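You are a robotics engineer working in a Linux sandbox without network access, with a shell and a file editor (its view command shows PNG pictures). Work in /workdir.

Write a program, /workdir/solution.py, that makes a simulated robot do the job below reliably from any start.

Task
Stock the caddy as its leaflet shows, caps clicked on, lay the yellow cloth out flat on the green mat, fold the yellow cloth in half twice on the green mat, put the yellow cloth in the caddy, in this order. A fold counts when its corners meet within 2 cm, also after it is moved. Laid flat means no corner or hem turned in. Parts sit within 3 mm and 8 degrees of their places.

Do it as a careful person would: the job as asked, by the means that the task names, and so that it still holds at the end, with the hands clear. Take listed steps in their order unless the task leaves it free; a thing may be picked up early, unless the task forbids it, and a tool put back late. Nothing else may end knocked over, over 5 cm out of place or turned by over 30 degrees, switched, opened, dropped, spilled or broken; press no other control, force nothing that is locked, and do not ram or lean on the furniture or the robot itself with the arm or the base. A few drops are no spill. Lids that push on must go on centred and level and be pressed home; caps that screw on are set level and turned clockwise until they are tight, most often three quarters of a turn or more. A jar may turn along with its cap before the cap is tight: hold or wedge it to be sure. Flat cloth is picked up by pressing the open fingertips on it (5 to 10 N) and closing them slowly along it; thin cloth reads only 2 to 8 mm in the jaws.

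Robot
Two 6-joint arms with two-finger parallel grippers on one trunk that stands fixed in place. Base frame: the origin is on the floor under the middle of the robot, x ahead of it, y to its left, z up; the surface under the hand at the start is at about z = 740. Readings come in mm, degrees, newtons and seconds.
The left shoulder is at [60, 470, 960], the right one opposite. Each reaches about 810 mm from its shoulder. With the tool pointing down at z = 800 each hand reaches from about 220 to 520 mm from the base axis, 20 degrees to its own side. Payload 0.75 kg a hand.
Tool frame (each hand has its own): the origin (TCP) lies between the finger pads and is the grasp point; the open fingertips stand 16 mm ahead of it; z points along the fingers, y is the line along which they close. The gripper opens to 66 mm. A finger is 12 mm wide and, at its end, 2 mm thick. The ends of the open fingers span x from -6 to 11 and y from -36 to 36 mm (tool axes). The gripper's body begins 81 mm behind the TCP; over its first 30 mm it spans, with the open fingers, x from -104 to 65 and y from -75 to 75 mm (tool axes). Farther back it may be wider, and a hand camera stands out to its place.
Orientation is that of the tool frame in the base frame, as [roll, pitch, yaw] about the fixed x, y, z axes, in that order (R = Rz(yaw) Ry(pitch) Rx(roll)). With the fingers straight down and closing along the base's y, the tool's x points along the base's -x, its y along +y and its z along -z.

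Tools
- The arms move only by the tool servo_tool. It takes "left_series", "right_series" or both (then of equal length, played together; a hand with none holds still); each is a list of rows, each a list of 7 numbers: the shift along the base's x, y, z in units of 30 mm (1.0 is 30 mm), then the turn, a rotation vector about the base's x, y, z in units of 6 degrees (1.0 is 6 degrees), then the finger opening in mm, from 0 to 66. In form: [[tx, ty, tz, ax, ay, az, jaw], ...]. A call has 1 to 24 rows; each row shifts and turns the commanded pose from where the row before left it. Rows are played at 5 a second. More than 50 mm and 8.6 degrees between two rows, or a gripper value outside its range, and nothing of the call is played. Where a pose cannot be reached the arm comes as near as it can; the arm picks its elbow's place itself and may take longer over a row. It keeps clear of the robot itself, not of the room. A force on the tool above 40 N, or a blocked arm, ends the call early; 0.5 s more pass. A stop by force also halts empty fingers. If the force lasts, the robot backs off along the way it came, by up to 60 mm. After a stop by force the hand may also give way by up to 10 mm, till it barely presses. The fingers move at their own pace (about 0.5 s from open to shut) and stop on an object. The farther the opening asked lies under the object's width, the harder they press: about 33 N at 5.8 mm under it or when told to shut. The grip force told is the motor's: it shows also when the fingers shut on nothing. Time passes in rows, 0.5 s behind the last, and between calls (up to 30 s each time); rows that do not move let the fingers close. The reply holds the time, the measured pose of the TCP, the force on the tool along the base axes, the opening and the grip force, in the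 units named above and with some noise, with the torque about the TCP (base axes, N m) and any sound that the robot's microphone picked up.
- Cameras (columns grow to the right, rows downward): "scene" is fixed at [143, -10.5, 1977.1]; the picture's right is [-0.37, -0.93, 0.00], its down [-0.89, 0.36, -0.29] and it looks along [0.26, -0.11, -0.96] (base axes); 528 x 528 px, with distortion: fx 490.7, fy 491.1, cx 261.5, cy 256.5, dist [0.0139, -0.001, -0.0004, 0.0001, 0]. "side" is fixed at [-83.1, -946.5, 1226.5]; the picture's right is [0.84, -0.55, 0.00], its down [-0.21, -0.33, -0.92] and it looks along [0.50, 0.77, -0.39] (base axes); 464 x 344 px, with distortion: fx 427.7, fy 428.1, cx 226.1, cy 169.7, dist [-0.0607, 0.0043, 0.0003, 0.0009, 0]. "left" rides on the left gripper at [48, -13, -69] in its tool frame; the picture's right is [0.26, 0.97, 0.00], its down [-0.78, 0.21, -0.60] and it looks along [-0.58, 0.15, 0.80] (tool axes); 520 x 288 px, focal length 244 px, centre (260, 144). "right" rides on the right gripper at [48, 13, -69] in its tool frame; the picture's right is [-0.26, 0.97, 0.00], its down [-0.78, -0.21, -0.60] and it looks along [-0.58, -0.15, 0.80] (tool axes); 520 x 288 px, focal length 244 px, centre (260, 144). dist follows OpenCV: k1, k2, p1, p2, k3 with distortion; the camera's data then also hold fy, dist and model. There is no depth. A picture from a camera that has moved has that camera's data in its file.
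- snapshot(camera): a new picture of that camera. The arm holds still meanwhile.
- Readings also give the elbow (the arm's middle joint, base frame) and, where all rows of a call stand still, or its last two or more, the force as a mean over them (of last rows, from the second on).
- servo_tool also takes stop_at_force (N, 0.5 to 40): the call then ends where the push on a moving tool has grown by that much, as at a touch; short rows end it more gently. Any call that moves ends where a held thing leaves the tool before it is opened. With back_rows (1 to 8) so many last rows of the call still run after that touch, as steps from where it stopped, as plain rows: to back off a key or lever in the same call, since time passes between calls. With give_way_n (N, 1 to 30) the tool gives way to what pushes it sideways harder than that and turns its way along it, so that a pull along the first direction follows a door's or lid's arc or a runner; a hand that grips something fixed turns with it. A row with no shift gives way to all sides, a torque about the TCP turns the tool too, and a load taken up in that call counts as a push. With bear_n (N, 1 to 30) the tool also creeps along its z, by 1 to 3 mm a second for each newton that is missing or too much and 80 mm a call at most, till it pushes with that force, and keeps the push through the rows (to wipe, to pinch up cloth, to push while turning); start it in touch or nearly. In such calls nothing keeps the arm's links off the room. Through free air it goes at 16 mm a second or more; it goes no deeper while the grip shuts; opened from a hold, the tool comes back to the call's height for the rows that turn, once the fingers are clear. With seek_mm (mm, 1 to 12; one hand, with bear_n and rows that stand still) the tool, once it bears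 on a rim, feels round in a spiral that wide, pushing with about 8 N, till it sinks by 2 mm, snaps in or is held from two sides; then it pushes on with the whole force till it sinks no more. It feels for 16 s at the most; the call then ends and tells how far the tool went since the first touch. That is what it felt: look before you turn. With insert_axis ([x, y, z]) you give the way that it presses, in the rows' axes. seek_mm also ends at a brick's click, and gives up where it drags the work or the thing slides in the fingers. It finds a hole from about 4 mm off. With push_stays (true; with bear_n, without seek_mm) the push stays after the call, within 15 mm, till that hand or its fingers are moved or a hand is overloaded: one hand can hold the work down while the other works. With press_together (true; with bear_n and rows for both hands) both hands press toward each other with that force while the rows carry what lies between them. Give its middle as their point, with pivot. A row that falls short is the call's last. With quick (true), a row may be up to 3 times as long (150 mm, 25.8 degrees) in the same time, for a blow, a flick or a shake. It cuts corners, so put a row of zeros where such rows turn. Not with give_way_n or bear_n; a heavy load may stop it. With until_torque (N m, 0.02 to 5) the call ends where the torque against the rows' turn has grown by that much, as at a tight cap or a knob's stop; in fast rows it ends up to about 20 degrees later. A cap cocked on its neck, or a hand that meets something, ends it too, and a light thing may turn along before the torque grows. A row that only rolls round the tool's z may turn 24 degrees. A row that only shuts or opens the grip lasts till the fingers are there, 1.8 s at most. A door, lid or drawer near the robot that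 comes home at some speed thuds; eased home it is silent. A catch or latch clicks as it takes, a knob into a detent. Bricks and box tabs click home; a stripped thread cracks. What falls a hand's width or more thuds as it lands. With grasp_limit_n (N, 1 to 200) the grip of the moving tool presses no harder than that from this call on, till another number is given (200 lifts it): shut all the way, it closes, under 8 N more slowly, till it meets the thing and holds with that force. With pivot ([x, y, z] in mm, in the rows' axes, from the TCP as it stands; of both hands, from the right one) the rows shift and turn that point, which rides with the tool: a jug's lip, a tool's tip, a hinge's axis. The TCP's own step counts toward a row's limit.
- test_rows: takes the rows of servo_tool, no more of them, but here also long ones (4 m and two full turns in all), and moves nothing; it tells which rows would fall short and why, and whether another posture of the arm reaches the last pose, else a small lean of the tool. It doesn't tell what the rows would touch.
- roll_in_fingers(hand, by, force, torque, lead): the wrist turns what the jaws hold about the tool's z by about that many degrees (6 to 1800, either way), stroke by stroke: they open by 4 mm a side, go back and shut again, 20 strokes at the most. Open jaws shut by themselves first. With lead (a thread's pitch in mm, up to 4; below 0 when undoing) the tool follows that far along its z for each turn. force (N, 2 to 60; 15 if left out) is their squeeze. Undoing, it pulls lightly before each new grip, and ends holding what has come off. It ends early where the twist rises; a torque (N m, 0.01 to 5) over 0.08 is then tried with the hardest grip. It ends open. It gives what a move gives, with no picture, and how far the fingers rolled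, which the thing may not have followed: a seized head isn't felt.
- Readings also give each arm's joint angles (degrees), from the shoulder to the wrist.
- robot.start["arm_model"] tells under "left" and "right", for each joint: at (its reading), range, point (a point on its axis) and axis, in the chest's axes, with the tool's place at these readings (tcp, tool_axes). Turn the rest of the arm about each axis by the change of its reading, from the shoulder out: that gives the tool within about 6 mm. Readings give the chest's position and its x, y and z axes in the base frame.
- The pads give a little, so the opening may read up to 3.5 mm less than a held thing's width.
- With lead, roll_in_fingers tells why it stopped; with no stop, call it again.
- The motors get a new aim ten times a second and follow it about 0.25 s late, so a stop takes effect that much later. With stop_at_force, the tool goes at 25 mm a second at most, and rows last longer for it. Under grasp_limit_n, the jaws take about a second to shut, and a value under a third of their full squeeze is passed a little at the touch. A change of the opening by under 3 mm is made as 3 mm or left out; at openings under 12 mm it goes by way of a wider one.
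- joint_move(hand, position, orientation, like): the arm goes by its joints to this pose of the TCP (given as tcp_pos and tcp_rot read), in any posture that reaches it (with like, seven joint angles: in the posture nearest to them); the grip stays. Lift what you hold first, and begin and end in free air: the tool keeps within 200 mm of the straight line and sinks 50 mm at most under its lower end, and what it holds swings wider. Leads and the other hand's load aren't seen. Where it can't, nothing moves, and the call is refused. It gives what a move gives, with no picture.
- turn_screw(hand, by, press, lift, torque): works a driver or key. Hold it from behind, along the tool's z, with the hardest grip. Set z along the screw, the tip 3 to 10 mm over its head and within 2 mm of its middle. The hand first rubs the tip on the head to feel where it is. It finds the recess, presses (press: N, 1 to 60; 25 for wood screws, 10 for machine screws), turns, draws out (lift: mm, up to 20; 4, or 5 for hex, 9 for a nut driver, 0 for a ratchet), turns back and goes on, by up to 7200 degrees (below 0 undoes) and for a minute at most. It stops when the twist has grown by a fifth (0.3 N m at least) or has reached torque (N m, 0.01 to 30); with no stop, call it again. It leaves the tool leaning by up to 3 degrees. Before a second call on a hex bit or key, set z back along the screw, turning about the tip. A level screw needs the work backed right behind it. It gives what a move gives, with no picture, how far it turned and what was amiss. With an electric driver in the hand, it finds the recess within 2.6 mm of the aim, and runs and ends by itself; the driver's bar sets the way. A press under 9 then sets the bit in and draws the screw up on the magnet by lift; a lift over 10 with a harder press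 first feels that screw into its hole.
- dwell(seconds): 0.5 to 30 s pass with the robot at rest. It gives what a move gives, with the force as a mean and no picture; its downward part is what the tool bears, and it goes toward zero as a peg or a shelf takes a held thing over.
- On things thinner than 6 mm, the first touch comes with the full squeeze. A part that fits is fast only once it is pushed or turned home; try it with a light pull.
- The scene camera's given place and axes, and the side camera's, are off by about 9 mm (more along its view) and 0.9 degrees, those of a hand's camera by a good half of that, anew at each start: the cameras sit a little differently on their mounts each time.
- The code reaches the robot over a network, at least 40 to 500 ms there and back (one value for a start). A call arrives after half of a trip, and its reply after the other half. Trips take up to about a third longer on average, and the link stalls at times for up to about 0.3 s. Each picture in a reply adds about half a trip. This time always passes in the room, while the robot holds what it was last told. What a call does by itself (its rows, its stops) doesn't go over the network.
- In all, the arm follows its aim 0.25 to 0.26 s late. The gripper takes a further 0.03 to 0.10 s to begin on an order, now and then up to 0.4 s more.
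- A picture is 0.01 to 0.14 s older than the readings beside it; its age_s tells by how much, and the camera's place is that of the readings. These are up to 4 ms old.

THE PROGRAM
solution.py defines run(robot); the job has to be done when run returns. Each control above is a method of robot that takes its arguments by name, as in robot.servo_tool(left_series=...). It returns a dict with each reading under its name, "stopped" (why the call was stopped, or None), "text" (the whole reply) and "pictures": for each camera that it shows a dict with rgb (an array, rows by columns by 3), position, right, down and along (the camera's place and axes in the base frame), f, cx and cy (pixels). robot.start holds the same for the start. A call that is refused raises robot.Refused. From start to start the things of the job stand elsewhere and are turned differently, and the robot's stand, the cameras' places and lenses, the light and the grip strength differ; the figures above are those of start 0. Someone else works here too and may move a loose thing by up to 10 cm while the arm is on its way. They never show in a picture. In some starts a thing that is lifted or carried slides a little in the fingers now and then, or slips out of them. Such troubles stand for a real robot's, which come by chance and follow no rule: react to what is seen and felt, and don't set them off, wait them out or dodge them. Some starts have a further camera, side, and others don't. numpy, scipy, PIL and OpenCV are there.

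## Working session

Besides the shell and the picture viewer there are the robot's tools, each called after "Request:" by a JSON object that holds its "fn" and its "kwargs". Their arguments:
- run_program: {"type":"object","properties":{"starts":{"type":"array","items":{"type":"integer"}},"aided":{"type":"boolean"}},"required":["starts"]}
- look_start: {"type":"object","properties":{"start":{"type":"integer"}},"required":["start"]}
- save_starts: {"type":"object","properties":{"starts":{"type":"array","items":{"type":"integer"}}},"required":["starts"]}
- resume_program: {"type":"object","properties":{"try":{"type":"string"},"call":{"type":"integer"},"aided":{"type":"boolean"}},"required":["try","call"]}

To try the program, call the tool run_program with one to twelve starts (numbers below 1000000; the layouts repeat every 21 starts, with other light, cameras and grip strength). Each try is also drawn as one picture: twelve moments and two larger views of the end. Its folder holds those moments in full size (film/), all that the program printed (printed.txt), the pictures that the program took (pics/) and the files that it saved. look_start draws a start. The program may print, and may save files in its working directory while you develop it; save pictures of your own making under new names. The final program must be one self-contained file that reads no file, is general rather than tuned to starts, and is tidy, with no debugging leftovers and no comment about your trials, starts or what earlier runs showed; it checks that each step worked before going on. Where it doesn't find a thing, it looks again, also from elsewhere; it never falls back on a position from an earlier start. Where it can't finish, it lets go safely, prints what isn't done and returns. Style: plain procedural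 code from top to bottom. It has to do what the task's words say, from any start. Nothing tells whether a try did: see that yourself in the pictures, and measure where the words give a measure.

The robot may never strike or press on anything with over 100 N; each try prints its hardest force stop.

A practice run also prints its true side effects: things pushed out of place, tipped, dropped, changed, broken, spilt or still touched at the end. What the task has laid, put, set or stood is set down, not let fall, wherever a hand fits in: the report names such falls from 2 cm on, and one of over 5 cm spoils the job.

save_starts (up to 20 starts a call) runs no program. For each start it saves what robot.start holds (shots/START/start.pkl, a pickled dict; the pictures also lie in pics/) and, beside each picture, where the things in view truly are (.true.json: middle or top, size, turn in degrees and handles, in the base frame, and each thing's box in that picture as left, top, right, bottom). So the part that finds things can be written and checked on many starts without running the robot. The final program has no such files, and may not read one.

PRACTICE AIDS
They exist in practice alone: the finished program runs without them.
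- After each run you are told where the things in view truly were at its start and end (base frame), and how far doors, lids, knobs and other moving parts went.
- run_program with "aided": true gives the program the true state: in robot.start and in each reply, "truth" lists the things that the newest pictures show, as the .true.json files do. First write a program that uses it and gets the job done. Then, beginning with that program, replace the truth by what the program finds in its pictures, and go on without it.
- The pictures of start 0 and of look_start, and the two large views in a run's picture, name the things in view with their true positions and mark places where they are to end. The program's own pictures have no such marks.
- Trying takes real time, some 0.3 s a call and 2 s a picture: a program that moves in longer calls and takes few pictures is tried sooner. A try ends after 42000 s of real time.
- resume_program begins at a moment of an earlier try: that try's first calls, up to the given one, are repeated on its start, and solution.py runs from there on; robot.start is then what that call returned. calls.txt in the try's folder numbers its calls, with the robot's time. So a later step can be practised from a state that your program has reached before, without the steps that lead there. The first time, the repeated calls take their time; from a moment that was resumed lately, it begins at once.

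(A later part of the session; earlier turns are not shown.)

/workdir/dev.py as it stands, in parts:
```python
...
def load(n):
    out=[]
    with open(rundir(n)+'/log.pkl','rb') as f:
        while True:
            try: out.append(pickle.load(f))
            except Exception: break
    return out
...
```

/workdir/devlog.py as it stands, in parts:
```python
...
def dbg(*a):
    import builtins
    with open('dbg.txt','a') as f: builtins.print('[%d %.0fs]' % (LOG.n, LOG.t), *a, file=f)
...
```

```bash
cd /workdir && cat > t67.py <<'E'
import sys,re,glob,ast,numpy as np
def sq(c):
    # shortfall of each corner: mean of adjacent sides and diagonal
    d=np.linalg.norm(c[:,None,:2]-c[None,:,:2],axis=2)
    return d
for r in sys.argv[1:]:
  for d in sorted(glob.glob(f'runs/{r}_start*')):
    L=open(d+'/dbg.txt').read().split('\n');last=None;out=None
    for i,l in enumerate(L):
        m=re.match(r'\[(\d+) \d+s\] (see \d+|FOLD\d|END) (\[\[.*?\]\]) ([\d.]+) ([\d.]+)',l)
        if not m: continue
        c=np.array(ast.literal_eval(m[3]),float)
        if m[2].startswith('see'):
            last=(m,c,L[i+1])
        elif m[2]=='FOLD1' and last:
            if out: print(out)
            m0,c0,l0=last;D=sq(c0);last=None
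            s=[int(D[k,(k+1)%4]) for k in range(4)]
            pairs=min(([(0,1),(2,3)],[(0,3),(1,2)]),key=lambda p:sum(np.linalg.norm(c[a]-c[b]) for a,b in p))
            mid=c0.mean(0);pos=''.join(str(int(np.argmax((c0-mid)@v))) for v in ([-1,1,0],[1,1,0],[1,-1,0],[-1,-1,0]))
            out=f"{d[5:]:12} {m0[1]:>3} {m0[2]:6} {m0[4]:4} z{(c0[:,2]-740).astype(int).tolist()} s{s} d{int(D[0,2])},{int(D[1,3])} NL,FL,FR,NR={pos} fl{' '.join(l0.split('flaw')[1].split())} | F1 "+' '.join(f"{a}{b}:{np.linalg.norm(c[a]-c[b]):.0f}" for a,b in pairs)
        elif m[2]=='FOLD2' and out:
            out+=' | %d'%max(np.linalg.norm(a-b) for a in c for b in c)
    if out: print(out)
E
python3 t67.py 038 050 053 | cut -c1-220
```

```text
038_start0   199 see 9  1.0  z[1, 1, 9, 1] s[295, 289, 291, 295] d412,415 NL,FL,FR,NR=0123 fl4.8 [294. 298. 293. 300.] | F1 01:2 23:6 | 17 | 22
038_start1   123 see 5  0.98 z[1, 5, 1, 4] s[289, 295, 297, 292] d417,412 NL,FL,FR,NR=2103 fl5.8 [295. 294. 297. 299.] | F1 03:4 12:9
038_start11  260 see 13 0.98 z[8, 1, 1, 7] s[289, 293, 291, 287] d417,404 NL,FL,FR,NR=1230 fl6.8 [291. 298. 296. 291.] | F1 03:13 12:3
038_start13   97 see 4  0.99 z[1, 1, 1, 1] s[291, 297, 292, 293] d417,412 NL,FL,FR,NR=1230 fl4.6 [296. 294. 293. 299.] | F1 03:2 12:4 | 17 | 17
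038_start14  173 see 8  0.98 z[1, 10, 1, 3] s[286, 285, 293, 296] d419,401 NL,FL,FR,NR=1032 fl6.1 [294. 299. 288. 295.] | F1 01:10 23:3 | 11 | 16
038_start2   133 see 7  0.98 z[2, 7, 4, 1] s[295, 293, 294, 276] d419,399 NL,FL,FR,NR=1032 fl7.2 [295. 286. 293. 299.] | F1 01:6 23:15 | 29 | 29
038_start3   178 see 10 0.99 z[3, 17, 1, 17] s[285, 288, 289, 287] d418,393 NL,FL,FR,NR=1032 fl13.0 [301. 294. 292. 300.] | F1 01:7 23:20
038_start5   161 see 8  0.99 z[1, 1, 7, 1] s[295, 296, 292, 291] d416,413 NL,FL,FR,NR=0321 fl6.0 [297. 298. 295. 299.] | F1 03:11 12:18 | 32 | 46
038_start7   181 see 10 1.0  z[1, 1, 1, 1] s[296, 295, 292, 298] d420,416 NL,FL,FR,NR=3012 fl5.5 [297. 301. 295. 300.] | F1 03:4 12:4 | 15 | 50
038_start9   249 see 10 0.98 z[1, 1, 1, 1] s[295, 288, 296, 295] d416,413 NL,FL,FR,NR=0123 fl6.9 [293. 291. 299. 301.] | F1 01:6 23:3
050_start1   126 see 5  0.98 z[1, 1, 3, 2] s[292, 293, 291, 283] d418,401 NL,FL,FR,NR=3210 fl5.7 [292. 300. 292. 289.] | F1 01:7 23:10 | 24 | 13
050_start10  145 see 6  0.99 z[22, 4, 1, 12] s[286, 290, 292, 283] d401,413 NL,FL,FR,NR=3012 fl7.2 [296. 291. 298. 302.] | F1 03:29 12:5 | 12 | 10
050_start11  130 see 6  1.0  z[5, 1, 1, 1] s[294, 293, 294, 293] d419,412 NL,FL,FR,NR=1230 fl5.1 [297. 297. 296. 299.] | F1 03:3 12:3 | 22 | 10
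050_start15  116 see 5  1.0  z[1, 1, 1, 1] s[294, 294, 291, 297] d416,415 NL,FL,FR,NR=1230 fl5.0 [299. 291. 296. 300.] | F1 03:4 12:4 | 24 | 16
050_start17  264 see 15 0.98 z[1, 11, 1, 1] s[288, 288, 280, 285] d412,395 NL,FL,FR,NR=2103 fl14.7 [288. 295. 302. 297.] | F1 03:35 12:11 | 35 | 35
050_start19  200 see 11 0.97 z[1, 13, 1, 19] s[291, 285, 282, 290] d406,405 NL,FL,FR,NR=1032 fl8.7 [286. 293. 290. 297.] | F1 01:7 23:18 | 24 | 16
050_start2   169 see 7  0.99 z[1, 1, 1, 1] s[292, 293, 290, 288] d416,407 NL,FL,FR,NR=2301 fl6.5 [295. 295. 292. 300.] | F1 01:3 23:10 | 22 | 13
050_start3   208 see 11 0.97 z[1, 9, 1, 13] s[280, 286, 285, 291] d415,392 NL,FL,FR,NR=3210 fl9.6 [288. 297. 294. 294.] | F1 01:16 23:9 | 22 | 18
050_start5   128 see 6  1.0  z[1, 9, 5, 1] s[292, 295, 295, 266] d393,417 NL,FL,FR,NR=1032 fl8.8 [297. 287. 298. 306.] | F1 01:32 23:1 | 42 | 34
050_start6   107 see 4  1.0  z[1, 1, 9, 2] s[297, 294, 290, 296] d415,417 NL,FL,FR,NR=1230 fl5.2 [297. 295. 296. 298.] | F1 03:4 12:9 | 19 | 34
050_start7   137 see 8  0.99 z[1, 1, 1, 1] s[296, 296, 292, 294] d420,412 NL,FL,FR,NR=1230 fl6.3 [299. 296. 292. 299.] | F1 03:5 12:4 | 15 | 13
050_start9   243 see 11 0.98 z[1, 1, 2, 1] s[290, 293, 292, 286] d412,408 NL,FL,FR,NR=2301 fl7.0 [294. 293. 297. 300.] | F1 01:3 23:6 | 19 | 9
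053_start43  765 see 7  0.98 z[5, 1, 7, 11] s[291, 287, 286, 292] d413,404 NL,FL,FR,NR=1230 fl7.4 [300. 295. 287. 295.] 284.0 [2. 8. 5. 7.] | F1 03:17 12:4 | 40 | 32
053_start46  427 see 9  0.99 z[5, 4, 6, 1] s[297, 290, 292, 297] d417,414 NL,FL,FR,NR=3012 fl3.0 [294. 298. 298. 295.] 292.0 [2. 2. 0. 3.] | F1 03:4 12:7 | 13 | 13
053_start47  446 see 11 0.99 z[1, 1, 7, 11] s[291, 293, 286, 290] d408,412 NL,FL,FR,NR=0321 fl5.4 [299. 294. 295. 297.] 286.0 [6. 2. 6. 4.] | F1 03:12 12:2 | 9 | 18
053_start48  397 see 9  1.0  z[1, 10, 1, 1] s[289, 291, 296, 293] d417,409 NL,FL,FR,NR=3012 fl4.9 [297. 296. 296. 299.] 289.0 [3. 4. 5. 4.] | F1 03:2 12:13 | 8 | 7
053_start49  440 see 7  0.98 z[1, 1, 9, 1] s[293, 288, 293, 291] d415,408 NL,FL,FR,NR=2301 fl5.6 [292. 295. 293. 297.] 288.0 [5. 6. 3. 4.] | F1 01:6 23:9 | 17 | 20
053_start50  551 see 4  0.98 z[1, 1, 1, 1] s[297, 295, 287, 292] d415,412 NL,FL,FR,NR=1230 fl6.0 [297. 291. 293. 296.] 285.0 [5. 5. 4. 5.] | F1 03:2 12:2 | 13 | 11
053_start54  338 see 5  0.99 z[1, 1, 1, 13] s[293, 293, 289, 294] d419,407 NL,FL,FR,NR=1032 fl4.0 [294. 298. 297. 297.] 290.0 [4. 6. 4. 2.] | F1 01:4 23:11 | 14 | 10
053_start56  446 see 3  0.99 z[2, 3, 1, 3] s[295, 286, 294, 292] d420,405 NL,FL,FR,NR=1032 fl4.7 [295. 294. 295. 294.] 284.0 [5. 3. 2. 7.] | F1 01:11 23:5 | 17 | 19
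053_start57  563 see 19 1.0  z[1, 1, 2, 1] s[296, 287, 282, 282] d417,394 NL,FL,FR,NR=3012 fl13.0 [293. 299. 296. 300.] 281.0 [ 5. 6. 3. 13.] | F1 03:23 12:5 | 28 | 24
053_start58  418 see 8  0.97 z[1, 8, 4, 2] s[291, 293, 290, 282] d406,413 NL,FL,FR,NR=2103 fl7.6 [287. 289. 298. 298.] 281.0 [4. 8. 4. 4.] | F1 03:3 12:11 | 21 | 19
053_start61  383 see 7  1.0  z[1, 2, 1, 18] s[295, 294, 288, 287] d417,406 NL,FL,FR,NR=0321 fl7.2 [299. 298. 293. 301.] 287.0 [5. 5. 8. 4.] | F1 03:27 12:4 | 29
053_start61  878 see 20 0.98 z[1, 1, 1, 1] s[287, 294, 294, 289] d411,411 NL,FL,FR,NR=3012 fl6.0 [295. 295. 292. 298.] 288.0 [6. 5. 4. 1.] | F1 03:12 12:4 | 28 | 27
```

```bash
cd /workdir && cat > t68.py <<'E'
import sys,re,glob,ast,numpy as np
for r in sys.argv[1:]:
  for d in sorted(glob.glob(f'runs/{r}_start*')):
    L=open(d+'/dbg.txt').read().split('\n');order=None;ev=[];w=[];sc='';f1=None;tipo=''
    for i,l in enumerate(L):
        m=re.match(r'\[(\d+) \d+s\] (see \d+|FOLD\d|END|hang|open|over|pinched) (\[\[.*?\]\]) ([\d.]+) ([\d.]+)',l)
        if ' pinch ' in l and f1 is not None: w.append(re.findall(r'\), ([\d.]+)\)',l)[0])
        if 'scooped' in l: sc=' '.join(l.split('scooped')[1].split())
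        if '  lean ' in l: tipo=' '.join(l.split('lean')[1].split('end')[0].split())
        if not m: continue
        c=np.array(ast.literal_eval(m[3]),float)
        if m[2].startswith('see'):
            mid=c.mean(0);order=[int(np.argmax((c-mid)@v)) for v in ([-1,1,0],[1,1,0],[1,-1,0],[-1,-1,0])];ev=[];w=[];f1=None
        elif m[2]=='FOLD1': f1=c[order]
        elif m[2]=='FOLD2':
            c=c[order];ev.append(' '.join('%d,%d'%tuple((c[k]-c[0])[:2]) for k in (1,2,3))+' t%d'%(float(m[5])-740))
    print(f'{d[5:]:12}',order,'F1 L %d,%d R %d,%d'%(*(f1[1]-f1[0])[:2],*(f1[3]-f1[2])[:2]),'|',tipo,w,sc,'|',' -> '.join(ev))
E
python3 t68.py 050 053 2>&1| cut -c1-220
```

```text
050_start1   [3, 2, 1, 0] F1 L 1,9 R 0,-6 | 0 tip [ 3.5 35.2 0. ] ['5.2', '4.2'] [-1.6 10.9 -0.6] | 2,9 4,24 6,20 t19 -> 2,7 6,8 10,3 t21
050_start10  [3, 0, 1, 2] F1 L -12,-6 R -1,-2 | 5 tip [ 5.2 36.2 0. ] ['4.6', '4.8'] [5. 6.6 1.7] | -3,2 4,11 -1,11 t21 -> -1,2 4,0 4,-6 t22
050_start11  [1, 2, 3, 0] F1 L 2,2 R -2,-2 | 5 tip [ 7.6 32.9 0. ] ['4.3', '4.3'] [4.1 8.1 2.9] | 0,4 4,21 2,16 t20 -> -1,3 4,7 2,1 t27
050_start15  [1, 2, 3, 0] F1 L 3,1 R -3,0 | 0 tip [ 3.4 35.3 0. ] ['3.1', '4.1'] [1.8 9.7 0.4] | 2,1 -1,24 -10,16 t19 -> 2,3 0,11 -4,-2 t26
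050_start17  [2, 1, 0, 3] F1 L -4,-2 R -26,23 | 0 tip [ 3. 35.9 0. ] ['6.0', '4.4'] [1.2 9. 0.7] | 2,2 -2,30 -20,-1 t21 -> 1,4 -3,17 -24,-11 t25
050_start19  [1, 0, 3, 2] F1 L -7,-1 R 13,5 | 0 tip [ 3. 36.7 0. ] ['4.6', '4.2'] [4.9 6.6 1.8] | -7,2 -12,21 -3,11 t29 -> -6,3 -6,9 2,-5 t31
050_start2   [2, 3, 0, 1] F1 L 1,-10 R -1,3 | 0 tip [ 3. 35.4 0. ] ['5.0', '4.7'] [0.3 8.6 0.5] | -1,-6 -2,16 1,7 t19 -> -1,-3 -6,8 -4,-4 t28
050_start3   [3, 2, 1, 0] F1 L -4,1 R 13,-8 | 5 tip [ 2.5 33.1 0. ] ['8.3', '3.2'] [-0. 10.2 -1. ] | -5,1 -21,5 -15,5 t28 -> -3,1 -17,5 -9,4 t27
050_start5   [1, 0, 3, 2] F1 L -1,-32 R -1,0 | 0 tip [ 1.5 35. 0. ] ['4.2', '4.2'] [3.6 6.6 0. ] | -2,-30 -3,12 -2,7 t20 -> -6,-27 0,6 1,2 t25
050_start6   [1, 2, 3, 0] F1 L -2,-2 R -2,-1 | 0 tip [ 2.7 34. 0. ] ['5.0', '4.5'] [-1.8 10.3 -1.1] | -1,-1 1,18 -2,15 t20 -> -2,2 0,7 14,-25 t30
050_start7   [1, 2, 3, 0] F1 L 4,1 R -2,-5 | 0 tip [ 2.7 34.5 0. ] ['4.8', '4.8'] [ 1.1 8.4 -2.9] | 4,0 -2,11 1,10 t20 -> 2,3 -5,1 2,-1 t22
050_start9   [2, 3, 0, 1] F1 L 2,-6 R 2,2 | 0 tip [ 3.6 36. 0. ] ['4.2', '4.9'] [ 1.2 9.1 -1. ] | 2,-4 4,15 3,10 t18 -> 1,-1 -1,7 -2,2 t23
Traceback (most recent call last):
  File "/workdir/t68.py", line 17, in <module>
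    print(f'{d[5:]:12}',order,'F1 L %d,%d R %d,%d'%(*(f1[1]-f1[0])[:2],*(f1[3]-f1[2])[:2]),'|',tipo,w,sc,'|',' -> '.join(ev))
                                                      ~~^^^
TypeError: 'NoneType' object is not subscriptable
```

```bash
cd /workdir && sed -i "s/^    print(f'{d/    if f1 is not None: print(f'{d/" t68.py && python3 t68.py 053 2>&1| cut -c1-220; cat t62.py; cat t61.py
```

```text
053_start43  [1, 2, 3, 0] F1 L 3,2 R -1,-10 | 0 tip [-4.3 34.9 0. ] ['3.5', '9.4'] [2.7 7. 1. ] | 2,2 -38,-4 -20,8 t24 -> 1,3 -31,-1 -13,7 t25
053_start46  [3, 0, 1, 2] F1 L 3,2 R -6,-3 | 0 tip [ 2.6 32.6 0. ] ['4.8', '4.4'] [3.8 7.6 1.9] | 3,2 2,13 -1,5 t21 -> 2,4 3,5 0,-3 t26
053_start47  [0, 3, 2, 1] F1 L -2,-5 R -1,-1 | 0 tip [ 1.9 33.3 0. ] ['4.5', '10.4'] [-0.3 7.7 -0.7] | 2,1 6,4 7,-4 t18 -> 0,2 2,1 5,-16 t24
053_start48  [3, 0, 1, 2] F1 L -1,0 R 3,-8 | 0 tip [ 5.4 37.1 0. ] ['4.5', '4.8'] [ 1.5 8.5 -2.2] | -2,1 4,6 5,3 t18 -> -1,2 4,2 5,-2 t21
053_start49  [2, 3, 0, 1] F1 L 8,-5 R -1,6 | 0 tip [ 3.5 36.5 0. ] ['4.2', '11.0'] [ 0.5 9. -0.3] | 4,-3 3,8 -10,-1 t22 -> 2,1 -1,7 -7,-12 t28
053_start50  [1, 2, 3, 0] F1 L 2,-1 R -1,-1 | 0 tip [ 3. 33.8 0. ] ['4.8', '5.1'] [ 0.9 9.6 -0.5] | 2,-2 0,4 -6,3 t20 -> 1,2 1,0 -1,-5 t21
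053_start54  [1, 0, 3, 2] F1 L 3,3 R 4,-5 | 0 tip [ 2.5 36. 0. ] ['4.9', '4.1'] [-0.9 9.2 0.3] | 1,4 1,14 2,5 t21 -> 1,5 1,7 3,-3 t20
053_start56  [1, 0, 3, 2] F1 L 7,8 R -2,-3 | 0 tip [ 3.4 36.7 0. ] ['3.6', '4.4'] [ 0.3 9.4 -2.4] | 8,8 16,8 15,2 t17 -> 8,2 16,-3 16,-11 t22
053_start57  [3, 0, 1, 2] F1 L 18,14 R -3,-4 | 0 tip [ 2.8 34.8 0. ] ['7.2', '4.6'] [5.1 6.5 0.5] | 16,16 11,25 9,19 t22 -> 18,16 15,15 14,9 t26
053_start58  [2, 1, 0, 3] F1 L 2,1 R 2,-1 | 0 tip [ 0.8 34.2 0. ] ['7.1', '9.2'] [3.8 7.9 0.8] | 2,0 -7,16 -13,4 t21 -> 1,3 -9,12 -11,-3 t29
053_start61  [3, 0, 1, 2] F1 L 8,9 R -4,-1 | 0 tip [ 3.6 35. 0. ] ['4.4', '4.4'] [8.9 4.4 2.6] | 11,13 15,23 3,15 t24 -> 14,14 15,21 8,16 t26
from offl import *
import sys
P=pickle.load(open('pads.pkl','rb'));ims=[];lab=[]
for p in P:
    if p['tag']!='FOLD2' or p['run'] not in sys.argv[1:]: continue
    m=p['f'].mean(0);inc=abs(m[1]-p['caddy'][1])<100;z=TABLE+(12 if inc else 8)
    st=np.arange(100,-100,-0.8);G=np.dstack([*np.meshgrid(m[0]+st,m[1]+st,indexing='ij'),np.full((len(st),)*2,z)])
    for v in p['views']:
        im=cv2.remap(v['rgb'],project(v,G).astype(np.float32),None,cv2.INTER_CUBIC)
        for k,c in enumerate(p['c']):
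            d=c-v['t'];q=v['t']+d*(z-v['t'][2])/d[2];dots(im,[(100-(q[1]-m[1]))/0.8,(100-(q[0]-m[0]))/0.8],(255,0,0),1.3)
        ims.append(im);lab.append(f"{p['run'][9:]} {v['name'][0]} {max(np.linalg.norm(a-b) for a in p['c'] for b in p['c']):.0f}")
montage(ims,'v/a.jpg',cols=6,labels=lab)
# pads after FOLD2 (mat and caddy) -> pads.pkl
from offl import *
import sys,re,ast
QUIET=True
out=[]
for run in sorted(glob.glob('runs/050_*')+glob.glob('runs/053_*')):
    D=open(run+'/dbg.txt').read().split('\n');ev=[]
    for i,l in enumerate(D):
        m=re.match(r'\[(\d+) \d+s\] (FOLD[12]) (\[\[.*?\]\]) ([\d.]+) ([\d.]+)',l)
        if m: ev.append((int(m[1]),m[2],np.array(ast.literal_eval(m[3]),float),np.array(ast.literal_eval('[['+D[i+1].split('[[')[1].split(']]')[0]+']]'))))
    if not ev: continue
    V,K=views_of(run,None,ev[0][0]-8,1e9)
    for n,tag,c,f in ev:
        vs=[{k:x for k,x in v.items() if k not in('truth','raw')} for v in V if n-7<=v['n']<=n and v['name'] in HANDS]
        vs=[[v for v in vs if v['name']==h][-1] for h in HANDS if any(v['name']==h for v in vs)]
        out.append(dict(run=run[5:],n=n,tag=tag,c=c,f=f,views=vs,caddy=S['caddy'].copy(),gain=dict(S['gain'])))
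pickle.dump(out,open('pads.pkl','wb'));print(len(out))
```

```bash
cd /workdir && python3 - <<'E'
from dev import *
L=load('runs/053_start61')
for i,n,kw,r in L[::-1]:
    t=[t for t in r.get('truth') or [] if 'cloth' in t['name']]
    if t: print(t);break
E
cat kc.py; cat runs/053_start61/printed.txt | tail -5; ls runs/053_start61
```

```text
[{'name': 'yellow cloth', 'centre': [485.0, -329.0, 749.0], 'corners': [[404.0, -397.0, 754.0], [553.0, -404.0, 756.0], [559.0, -260.0, 755.0], [413.0, -255.0, 747.0]], 'top_z': 766.0, 'own_corners': [[558.0, -267.0, 745.0], [559.0, -260.0, 755.0], [552.0, -265.0, 754.0], [544.0, -281.0, 747.0]], 'lies_open': 0.26}]
# kc.py RUN:START:from:to:corner ... : hand-camera close-ups of one true corner
from offl import *
import sys,os
ims=[];lab=[]
for spec in sys.argv[1:]:
    r,st,a,b,k=spec.split(':');V,K=views_of(f'runs/{r}_start{st}',['left','right'],int(a),int(b));got=[]
    for v in V:
        c=[t for t in v['truth'] or [] if t['name']=='yellow cloth']
        if not c: continue
        q=from_caddy(np.array(c[0]['own_corners'])-at(K['c0'],TABLE),K.get('caddy0'))[int(k)];d=(q-v['t'])@v['R'][:,2];u=project(v,q)
        if d<50 or not(15<u[0]<505 and 15<u[1]<273) or not v['free'][int(u[1]),int(u[0])]: continue
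        s=-110/(55*v['f'][0]/d);M=np.array([[s,0,110-u[0]*s],[0,s,110-u[1]*s]]);im=cv2.warpAffine(v['rgb'],M,(220,220),flags=cv2.INTER_CUBIC);dots(im,(110,110),(255,0,0),1.5)
        got.append((d,v['n'],im,f"{st} n{v['n']} {d:.0f}"))
    got=sorted(sorted(got,key=lambda g:g[0])[:int(os.environ.get('N',7))],key=lambda g:g[1])
    ims+=[g[2] for g in got];lab+=[g[3] for g in got]
montage(ims,'v/a.jpg',cols=7,labels=lab)
[33 43s] top press 1
[258 354s] stocked ['bottle', 'tube', 'brush', 'puffer', 'lid', 'cap']
[956 1571s] stowed
calls.txt
dbg.txt
film
film.png
log.pkl
pics
printed.txt
solution.py
state.pkl
```

```bash
cd /workdir && N=7 python3 kc.py 053:61:360:440:3 053:61:815:900:3 053:43:560:615:3 053:43:735:800:3 053:57:450:590:3
```

```text
(no output)
```

View /workdir/v/a.jpg

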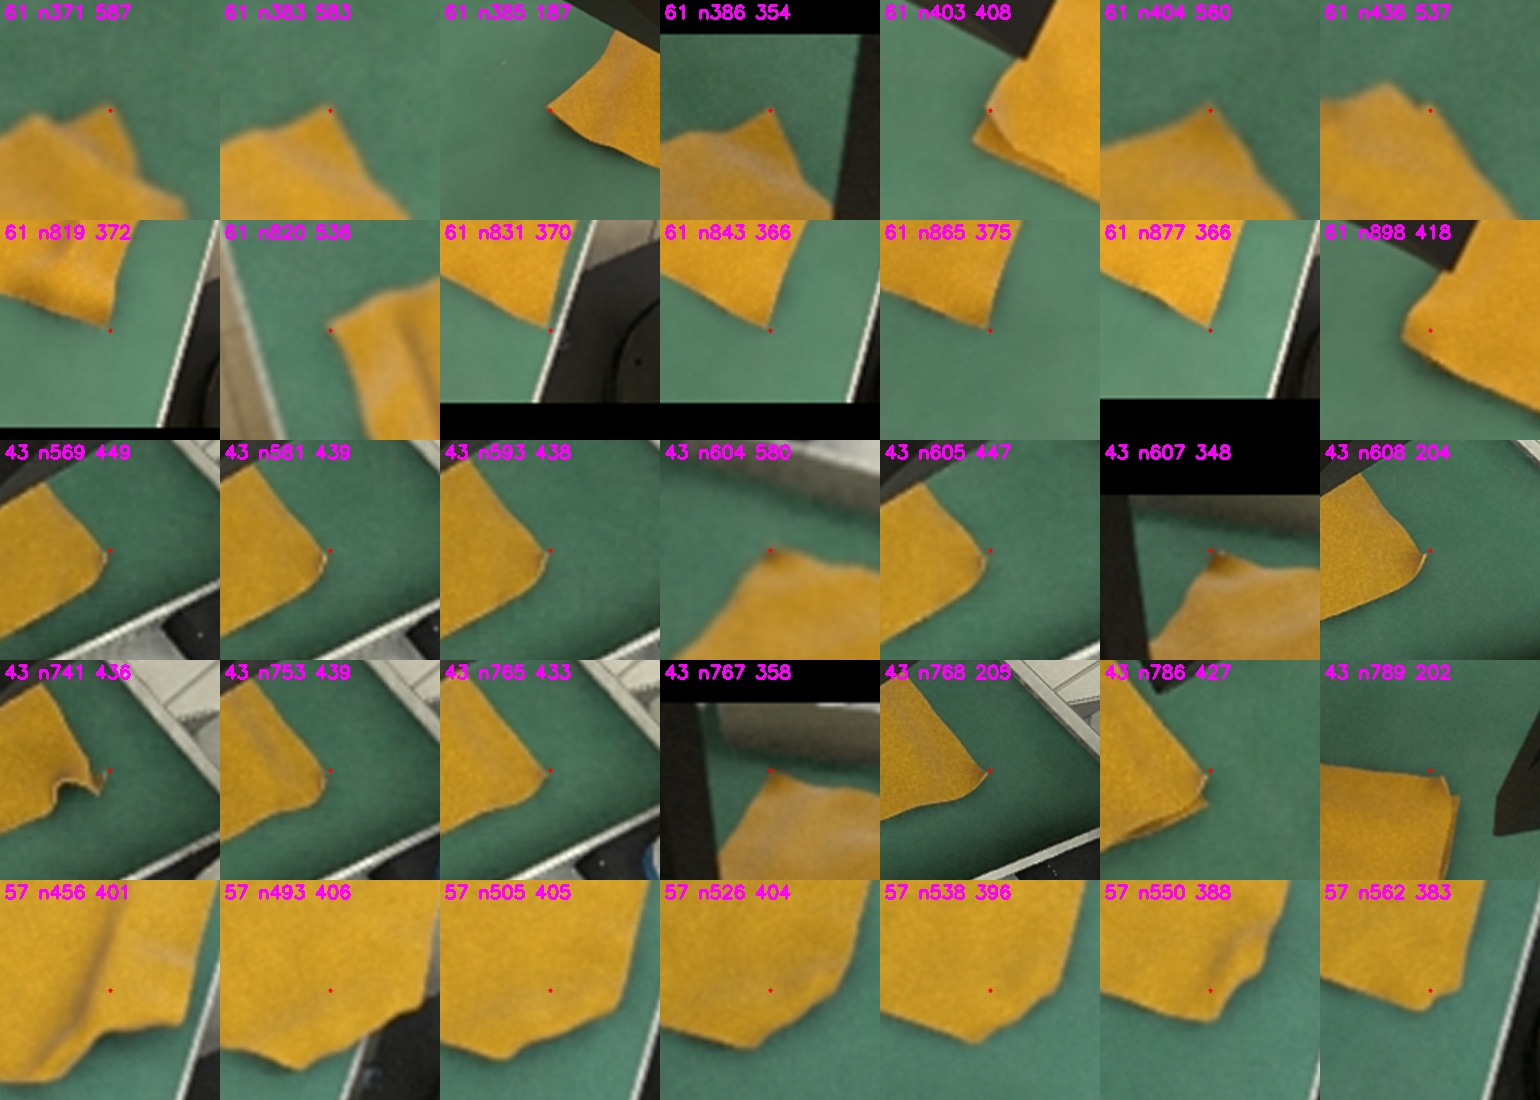

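```bash
cd /workdir && cat > t69.py <<'E'
import sys,re,glob,ast,numpy as np
def defect(c):
    d=np.linalg.norm(c[:,None,:2]-c[None,:,:2],axis=2)
    return np.array([(2*295-d[k,(k+1)%4]-d[k,k-1])/1.414*.5+.5*(417-d[k,(k+2)%4]) for k in range(4)])
for r in sys.argv[1:]:
  for d in sorted(glob.glob(f'runs/{r}_start*')):
    L=open(d+'/dbg.txt').read().split('\n');prev=None;rub=None
    for i,l in enumerate(L):
        if '  rub ' in l: rub=l
        m=re.match(r'\[(\d+) \d+s\] (see \d+) (\[\[.*?\]\]) ([\d.]+) ([\d.]+)',l)
        if not m: continue
        c=np.array(ast.literal_eval(m[3]),float);fl=L[i+1].split('flaw')[1].split()[0]
        if rub:
            tip=np.array(re.findall(r'\[([^\]]*)\]',rub)[-1].split(),float)
            k=np.argmin(np.linalg.norm(prev[0][:,:2]-tip[:2],axis=1));inw=prev[0].mean(0)-tip;inw[2]=0;inw/=np.linalg.norm(inw)
            sl=[x for x in L[i-8:i] if ' slid ' in x]
            print(f"{d[5:]:12} {m[1]:>3} k{k} gap",' '.join(re.findall(r'\[([^\]]*)\]',rub)[1].split()),f"| corner inside tip {(prev[0][k]-tip)@inw:.0f} z{prev[0][k,2]-740:.0f} def {defect(prev[0])[k]:.0f}->{defect(c)[k]:.0f} z{c[k,2]-740:.0f} flaw {prev[1]}->{fl} open {prev[2]}->{m[4]} moved",np.linalg.norm(c-prev[0],axis=1).round().astype(int).tolist(),'' if sl else 'NOSLIDE')
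        prev=(c,fl,m[4]);rub=None
E
python3 t69.py 038 050 053
```

```text
038_start2   133 k0 gap 4. 7. 9. 6. | corner inside tip 9 z2 def 16->5 z2 flaw 9.1->7.2 open 0.98->0.98 moved [12, 2, 0, 0] 
038_start7   181 k3 gap 3. 6. 5. 8. | corner inside tip 3 z1 def 13->0 z1 flaw 7.6->5.5 open 0.99->1.0 moved [7, 3, 1, 16] 
038_start9   219 k0 gap 5. 0. 3. 8. | corner inside tip 6 z1 def 4->-1 z1 flaw 7.5->5.6 open 0.98->0.96 moved [17, 9, 11, 12] 
050_start10  145 k3 gap 5. 5. 2. 12. | corner inside tip 10 z18 def 16->7 z12 flaw 12.3->7.2 open 0.97->0.99 moved [12, 12, 11, 23] 
050_start17  159 k1 gap 5. 6. 7. 23. | corner inside tip 36 z1 def 47->54 z1 flaw 23.7->21.3 open 0.96->0.95 moved [11, 11, 24, 18] 
050_start17  183 k1 gap 6. 6. 4. 25. | corner inside tip 28 z2 def 43->78 z1 flaw 26.3->35.8 open 0.93->0.9 moved [4, 38, 1, 0] 
050_start17  240 k3 gap 18. 3. 9. 5. | corner inside tip 36 z1 def 46->44 z1 flaw 18.1->21.0 open 0.98->0.98 moved [1, 5, 12, 11] 
050_start17  252 k3 gap 21. 2. 10. 6. | corner inside tip 35 z1 def 44->34 z1 flaw 21.0->15.8 open 0.98->0.98 moved [1, 3, 4, 13] 
050_start19  200 k1 gap 9. 6. 0. 10. | corner inside tip 7 z16 def 14->11 z13 flaw 12.7->8.7 open 0.96->0.97 moved [11, 17, 14, 14] 
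050_start3   203 k1 gap 1. 10. 6. 10. | corner inside tip 11 z9 def 21->21 z9 flaw 10.3->10.1 open 0.97->0.97 moved [0, 0, 0, 0] 
050_start3   208 k1 gap 1. 10. 7. 9. | corner inside tip 11 z9 def 21->21 z9 flaw 10.1->9.6 open 0.97->0.97 moved [0, 0, 0, 0] 
050_start5   116 k1 gap 3. 6. 5. 11. | corner inside tip 10 z10 def 3->2 z8 flaw 11.1->9.2 open 0.99->1.0 moved [14, 18, 18, 15] 
050_start5   128 k1 gap 4. 6. 8. 9. | corner inside tip 9 z8 def 2->0 z9 flaw 9.2->8.8 open 1.0->1.0 moved [13, 14, 14, 13] 
050_start9   174 k1 gap 17. 3. 6. 9. | corner inside tip -1 z-12 def 13->17 z-31 flaw 17.3->20.8 open 0.98->0.99 moved [13, 23, 8, 16] 
050_start9   204 k1 gap 13. 1. 8. 6. | corner inside tip 3 z0 def 4->3 z-9 flaw 13.5->22.5 open 0.99->1.0 moved [8, 17, 13, 16] 
053_start43  581 k1 gap 3. 13. 4. 14. | corner inside tip 10 z1 def 35->26 z1 flaw 12.9->15.4 open 0.95->0.99 moved [14, 23, 20, 11] 
053_start43  593 k1 gap 2. 14. 3. 18. | corner inside tip 8 z1 def 26->22 z1 flaw 15.4->14.2 open 0.99->0.98 moved [18, 20, 16, 16] 
053_start43  765 k3 gap 3. 9. 4. 8. | corner inside tip 2 z13 def 18->10 z11 flaw 8.8->7.4 open 0.97->0.98 moved [0, 0, 0, 8] 
053_start46  415 k2 gap 19. 3. 1. 5. | corner inside tip -0 z2 def 24->13 z4 flaw 14.5->6.4 open 0.96->0.97 moved [4, 6, 17, 3] 
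053_start47  434 k0 gap 12. 1. 8. 19. | corner inside tip 4 z1 def 39->17 z1 flaw 18.5->9.1 open 0.96->0.97 moved [29, 4, 5, 9] 
053_start47  446 k1 gap 9. 3. 6. 8. | corner inside tip 1 z1 def 23->4 z1 flaw 9.1->5.4 open 0.97->0.99 moved [7, 26, 10, 11] 
053_start54  338 k0 gap 4. 5. 10. 3. | corner inside tip 5 z1 def 15->-0 z1 flaw 9.5->4.0 open 0.99->0.99 moved [20, 2, 2, 0] 
053_start57  407 k1 gap 40. 5. 51. 6. | corner inside tip 46 z2 def 103->92 z5 flaw 40.6->33.0 open 0.94->0.96 moved [1, 14, 5, 0] 
053_start57  412 k3 gap 40. 7. 39. 6. | corner inside tip 30 z2 def 82->82 z2 flaw 33.0->33.3 open 0.96->0.96 moved [0, 0, 0, 0] 
053_start57  470 k3 gap 10. 5. 6. 50. | corner inside tip 33 z15 def 73->63 z2 flaw 44.1->30.6 open 0.96->0.98 moved [2, 4, 4, 20] 
053_start57  482 k3 gap 10. 5. 6. 31. | corner inside tip 33 z2 def 63->63 z1 flaw 30.6->23.8 open 0.98->0.98 moved [10, 13, 14, 13] 
053_start57  551 k3 gap 6. 9. 3. 27. | corner inside tip 22 z1 def 45->33 z1 flaw 21.7->17.4 open 0.99->0.99 moved [21, 16, 20, 32] 
053_start57  563 k3 gap 6. 7. 3. 18. | corner inside tip 15 z1 def 33->20 z1 flaw 17.4->13.0 open 0.99->1.0 moved [14, 14, 16, 27] 
053_start58  401 k2 gap 5. 9. 8. 14. | corner inside tip -1 z1 def 26->21 z1 flaw 13.5->9.6 open 0.94->0.93 moved [12, 2, 18, 19] 
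053_start58  418 k0 gap 4. 10. 5. 4. | corner inside tip -1 z1 def 11->11 z1 flaw 7.8->7.6 open 0.97->0.97 moved [0, 0, 0, 0] 
053_start61  383 k3 gap 5. 6. 13. 4. | corner inside tip 5 z15 def 16->11 z18 flaw 7.8->7.2 open 0.98->1.0 moved [0, 0, 0, 7] 
```

```bash
cd /workdir; cat exp/h1.py; cat exp/cl.py | head -60
```

```text
def run(robot):
    quick_prepare(robot); learn_scene(); S['seated'] = list(PROFILES)
    S.update(until=520, slack={1: 4, 2: 99})
    try:
        while not (again_until(fold_first, spread_cloth(), spread_cloth)
                   and again_until(fold_second, see_folded(1), lambda: see_folded(1))): dbg('fold: AGAIN')
        again_until(put_in_caddy, see_folded(2), lambda: see_folded(2))
        see_folded(2)
    except Stuck as e: print(e)
    swing(PARKED, OPEN); shots(); report('END')
NAMES=dict(bottle='blue spray bottle',tube='swab tube',brush='yellow dusting brush',puffer='red air puffer',cap='orange spray cap',lid='green swab lid')
KNOWN={}
def true_off(name): return None
def remember():
    for t in LOG.truth or []: KNOWN[t['name']]=t
def W(p):
    return from_caddy(np.array(p,float)-at(KNOWN['c0'],TABLE))
def corners():
    remember(); return W(KNOWN['yellow cloth']['own_corners'])
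def report(tag):
    remember(); c=KNOWN['yellow cloth']
    dbg(tag,corners().round().astype(int).tolist(),c['lies_open'],c['top_z'],[reading(h,'gripper_width') for h in HANDS],{k:v for k,v in c.items() if k not in ('name','centre','corners','top_z','own_corners','lies_open','box')} or '')
def quick_prepare(robot,clear=True):
    begin(robot); S.update(feet={},seated=[]); remember()
    e=TAB[str([int(v) for v in KNOWN['yellow cloth']['centre'][:2]])]; KNOWN.update(e['things']); KNOWN['start']=e['start']
    KNOWN['c0']=KNOWN['white cleaning caddy']['centre'][:2]; S['caddy']=np.array(e['caddy'])
    for h in HANDS: S['model'][h]=np.array(e[h][0]); S['gain'][h]=np.array(e[h][1])
    S['leaflet']=S['caddy'][0]+158; swing(PARKED,OPEN)
    if not clear: return
    k=0
    for n,full in NAMES.items():
        if full in KNOWN and KNOWN[full]['centre'][1]>KNOWN['c0'][1]+60:
            f=at(W(KNOWN[full]['centre']),TABLE); az=radial('right',f)
            lean=next(l for l in range(0,50,5) if strain('right',shifted(grip_pose(n,f,az,l),110*UP))<100)
            g=grip_pose(n,f,az,lean); rise('right',900); swing({'right':(at(g[0],900),g[1])},OPEN); descend('right',g,(30,0)); still(['right'],[0]); rise('right',930)
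            swing({'right':(np.array([480,S['caddy'][1]-230,900.]),tool_frame(0,0))}); still(['right'],[OPEN]); k+=1
    rise('right',930); swing(PARKED,OPEN)
def lean_for(hand,places,az,least=0):
    return next((l for l in range(least,60,3) if all(strain(hand,tip_pose(p,az,l))<100 and np.linalg.norm(tip_pose(p,az,l)[0]-HAND_LENGTH*tool_frame(az,l)[:,2]-SHOULDER[hand])<585 for p in places)),45)
def shots():
    look('scene')
    try: look('side')
    except Stuck: pass
def overview(cy):
    swing(PARKED,OPEN); shots()
    look_from('left',viewpoint('left',np.array([430,cy,TABLE]),-45,-15,480)); swing({'left':PARKED['left']})
def release(hands,up=60):
    still(hands,[25]); follow({h:[shifted(tool_pose(h),up*UP)] for h in hands})
```

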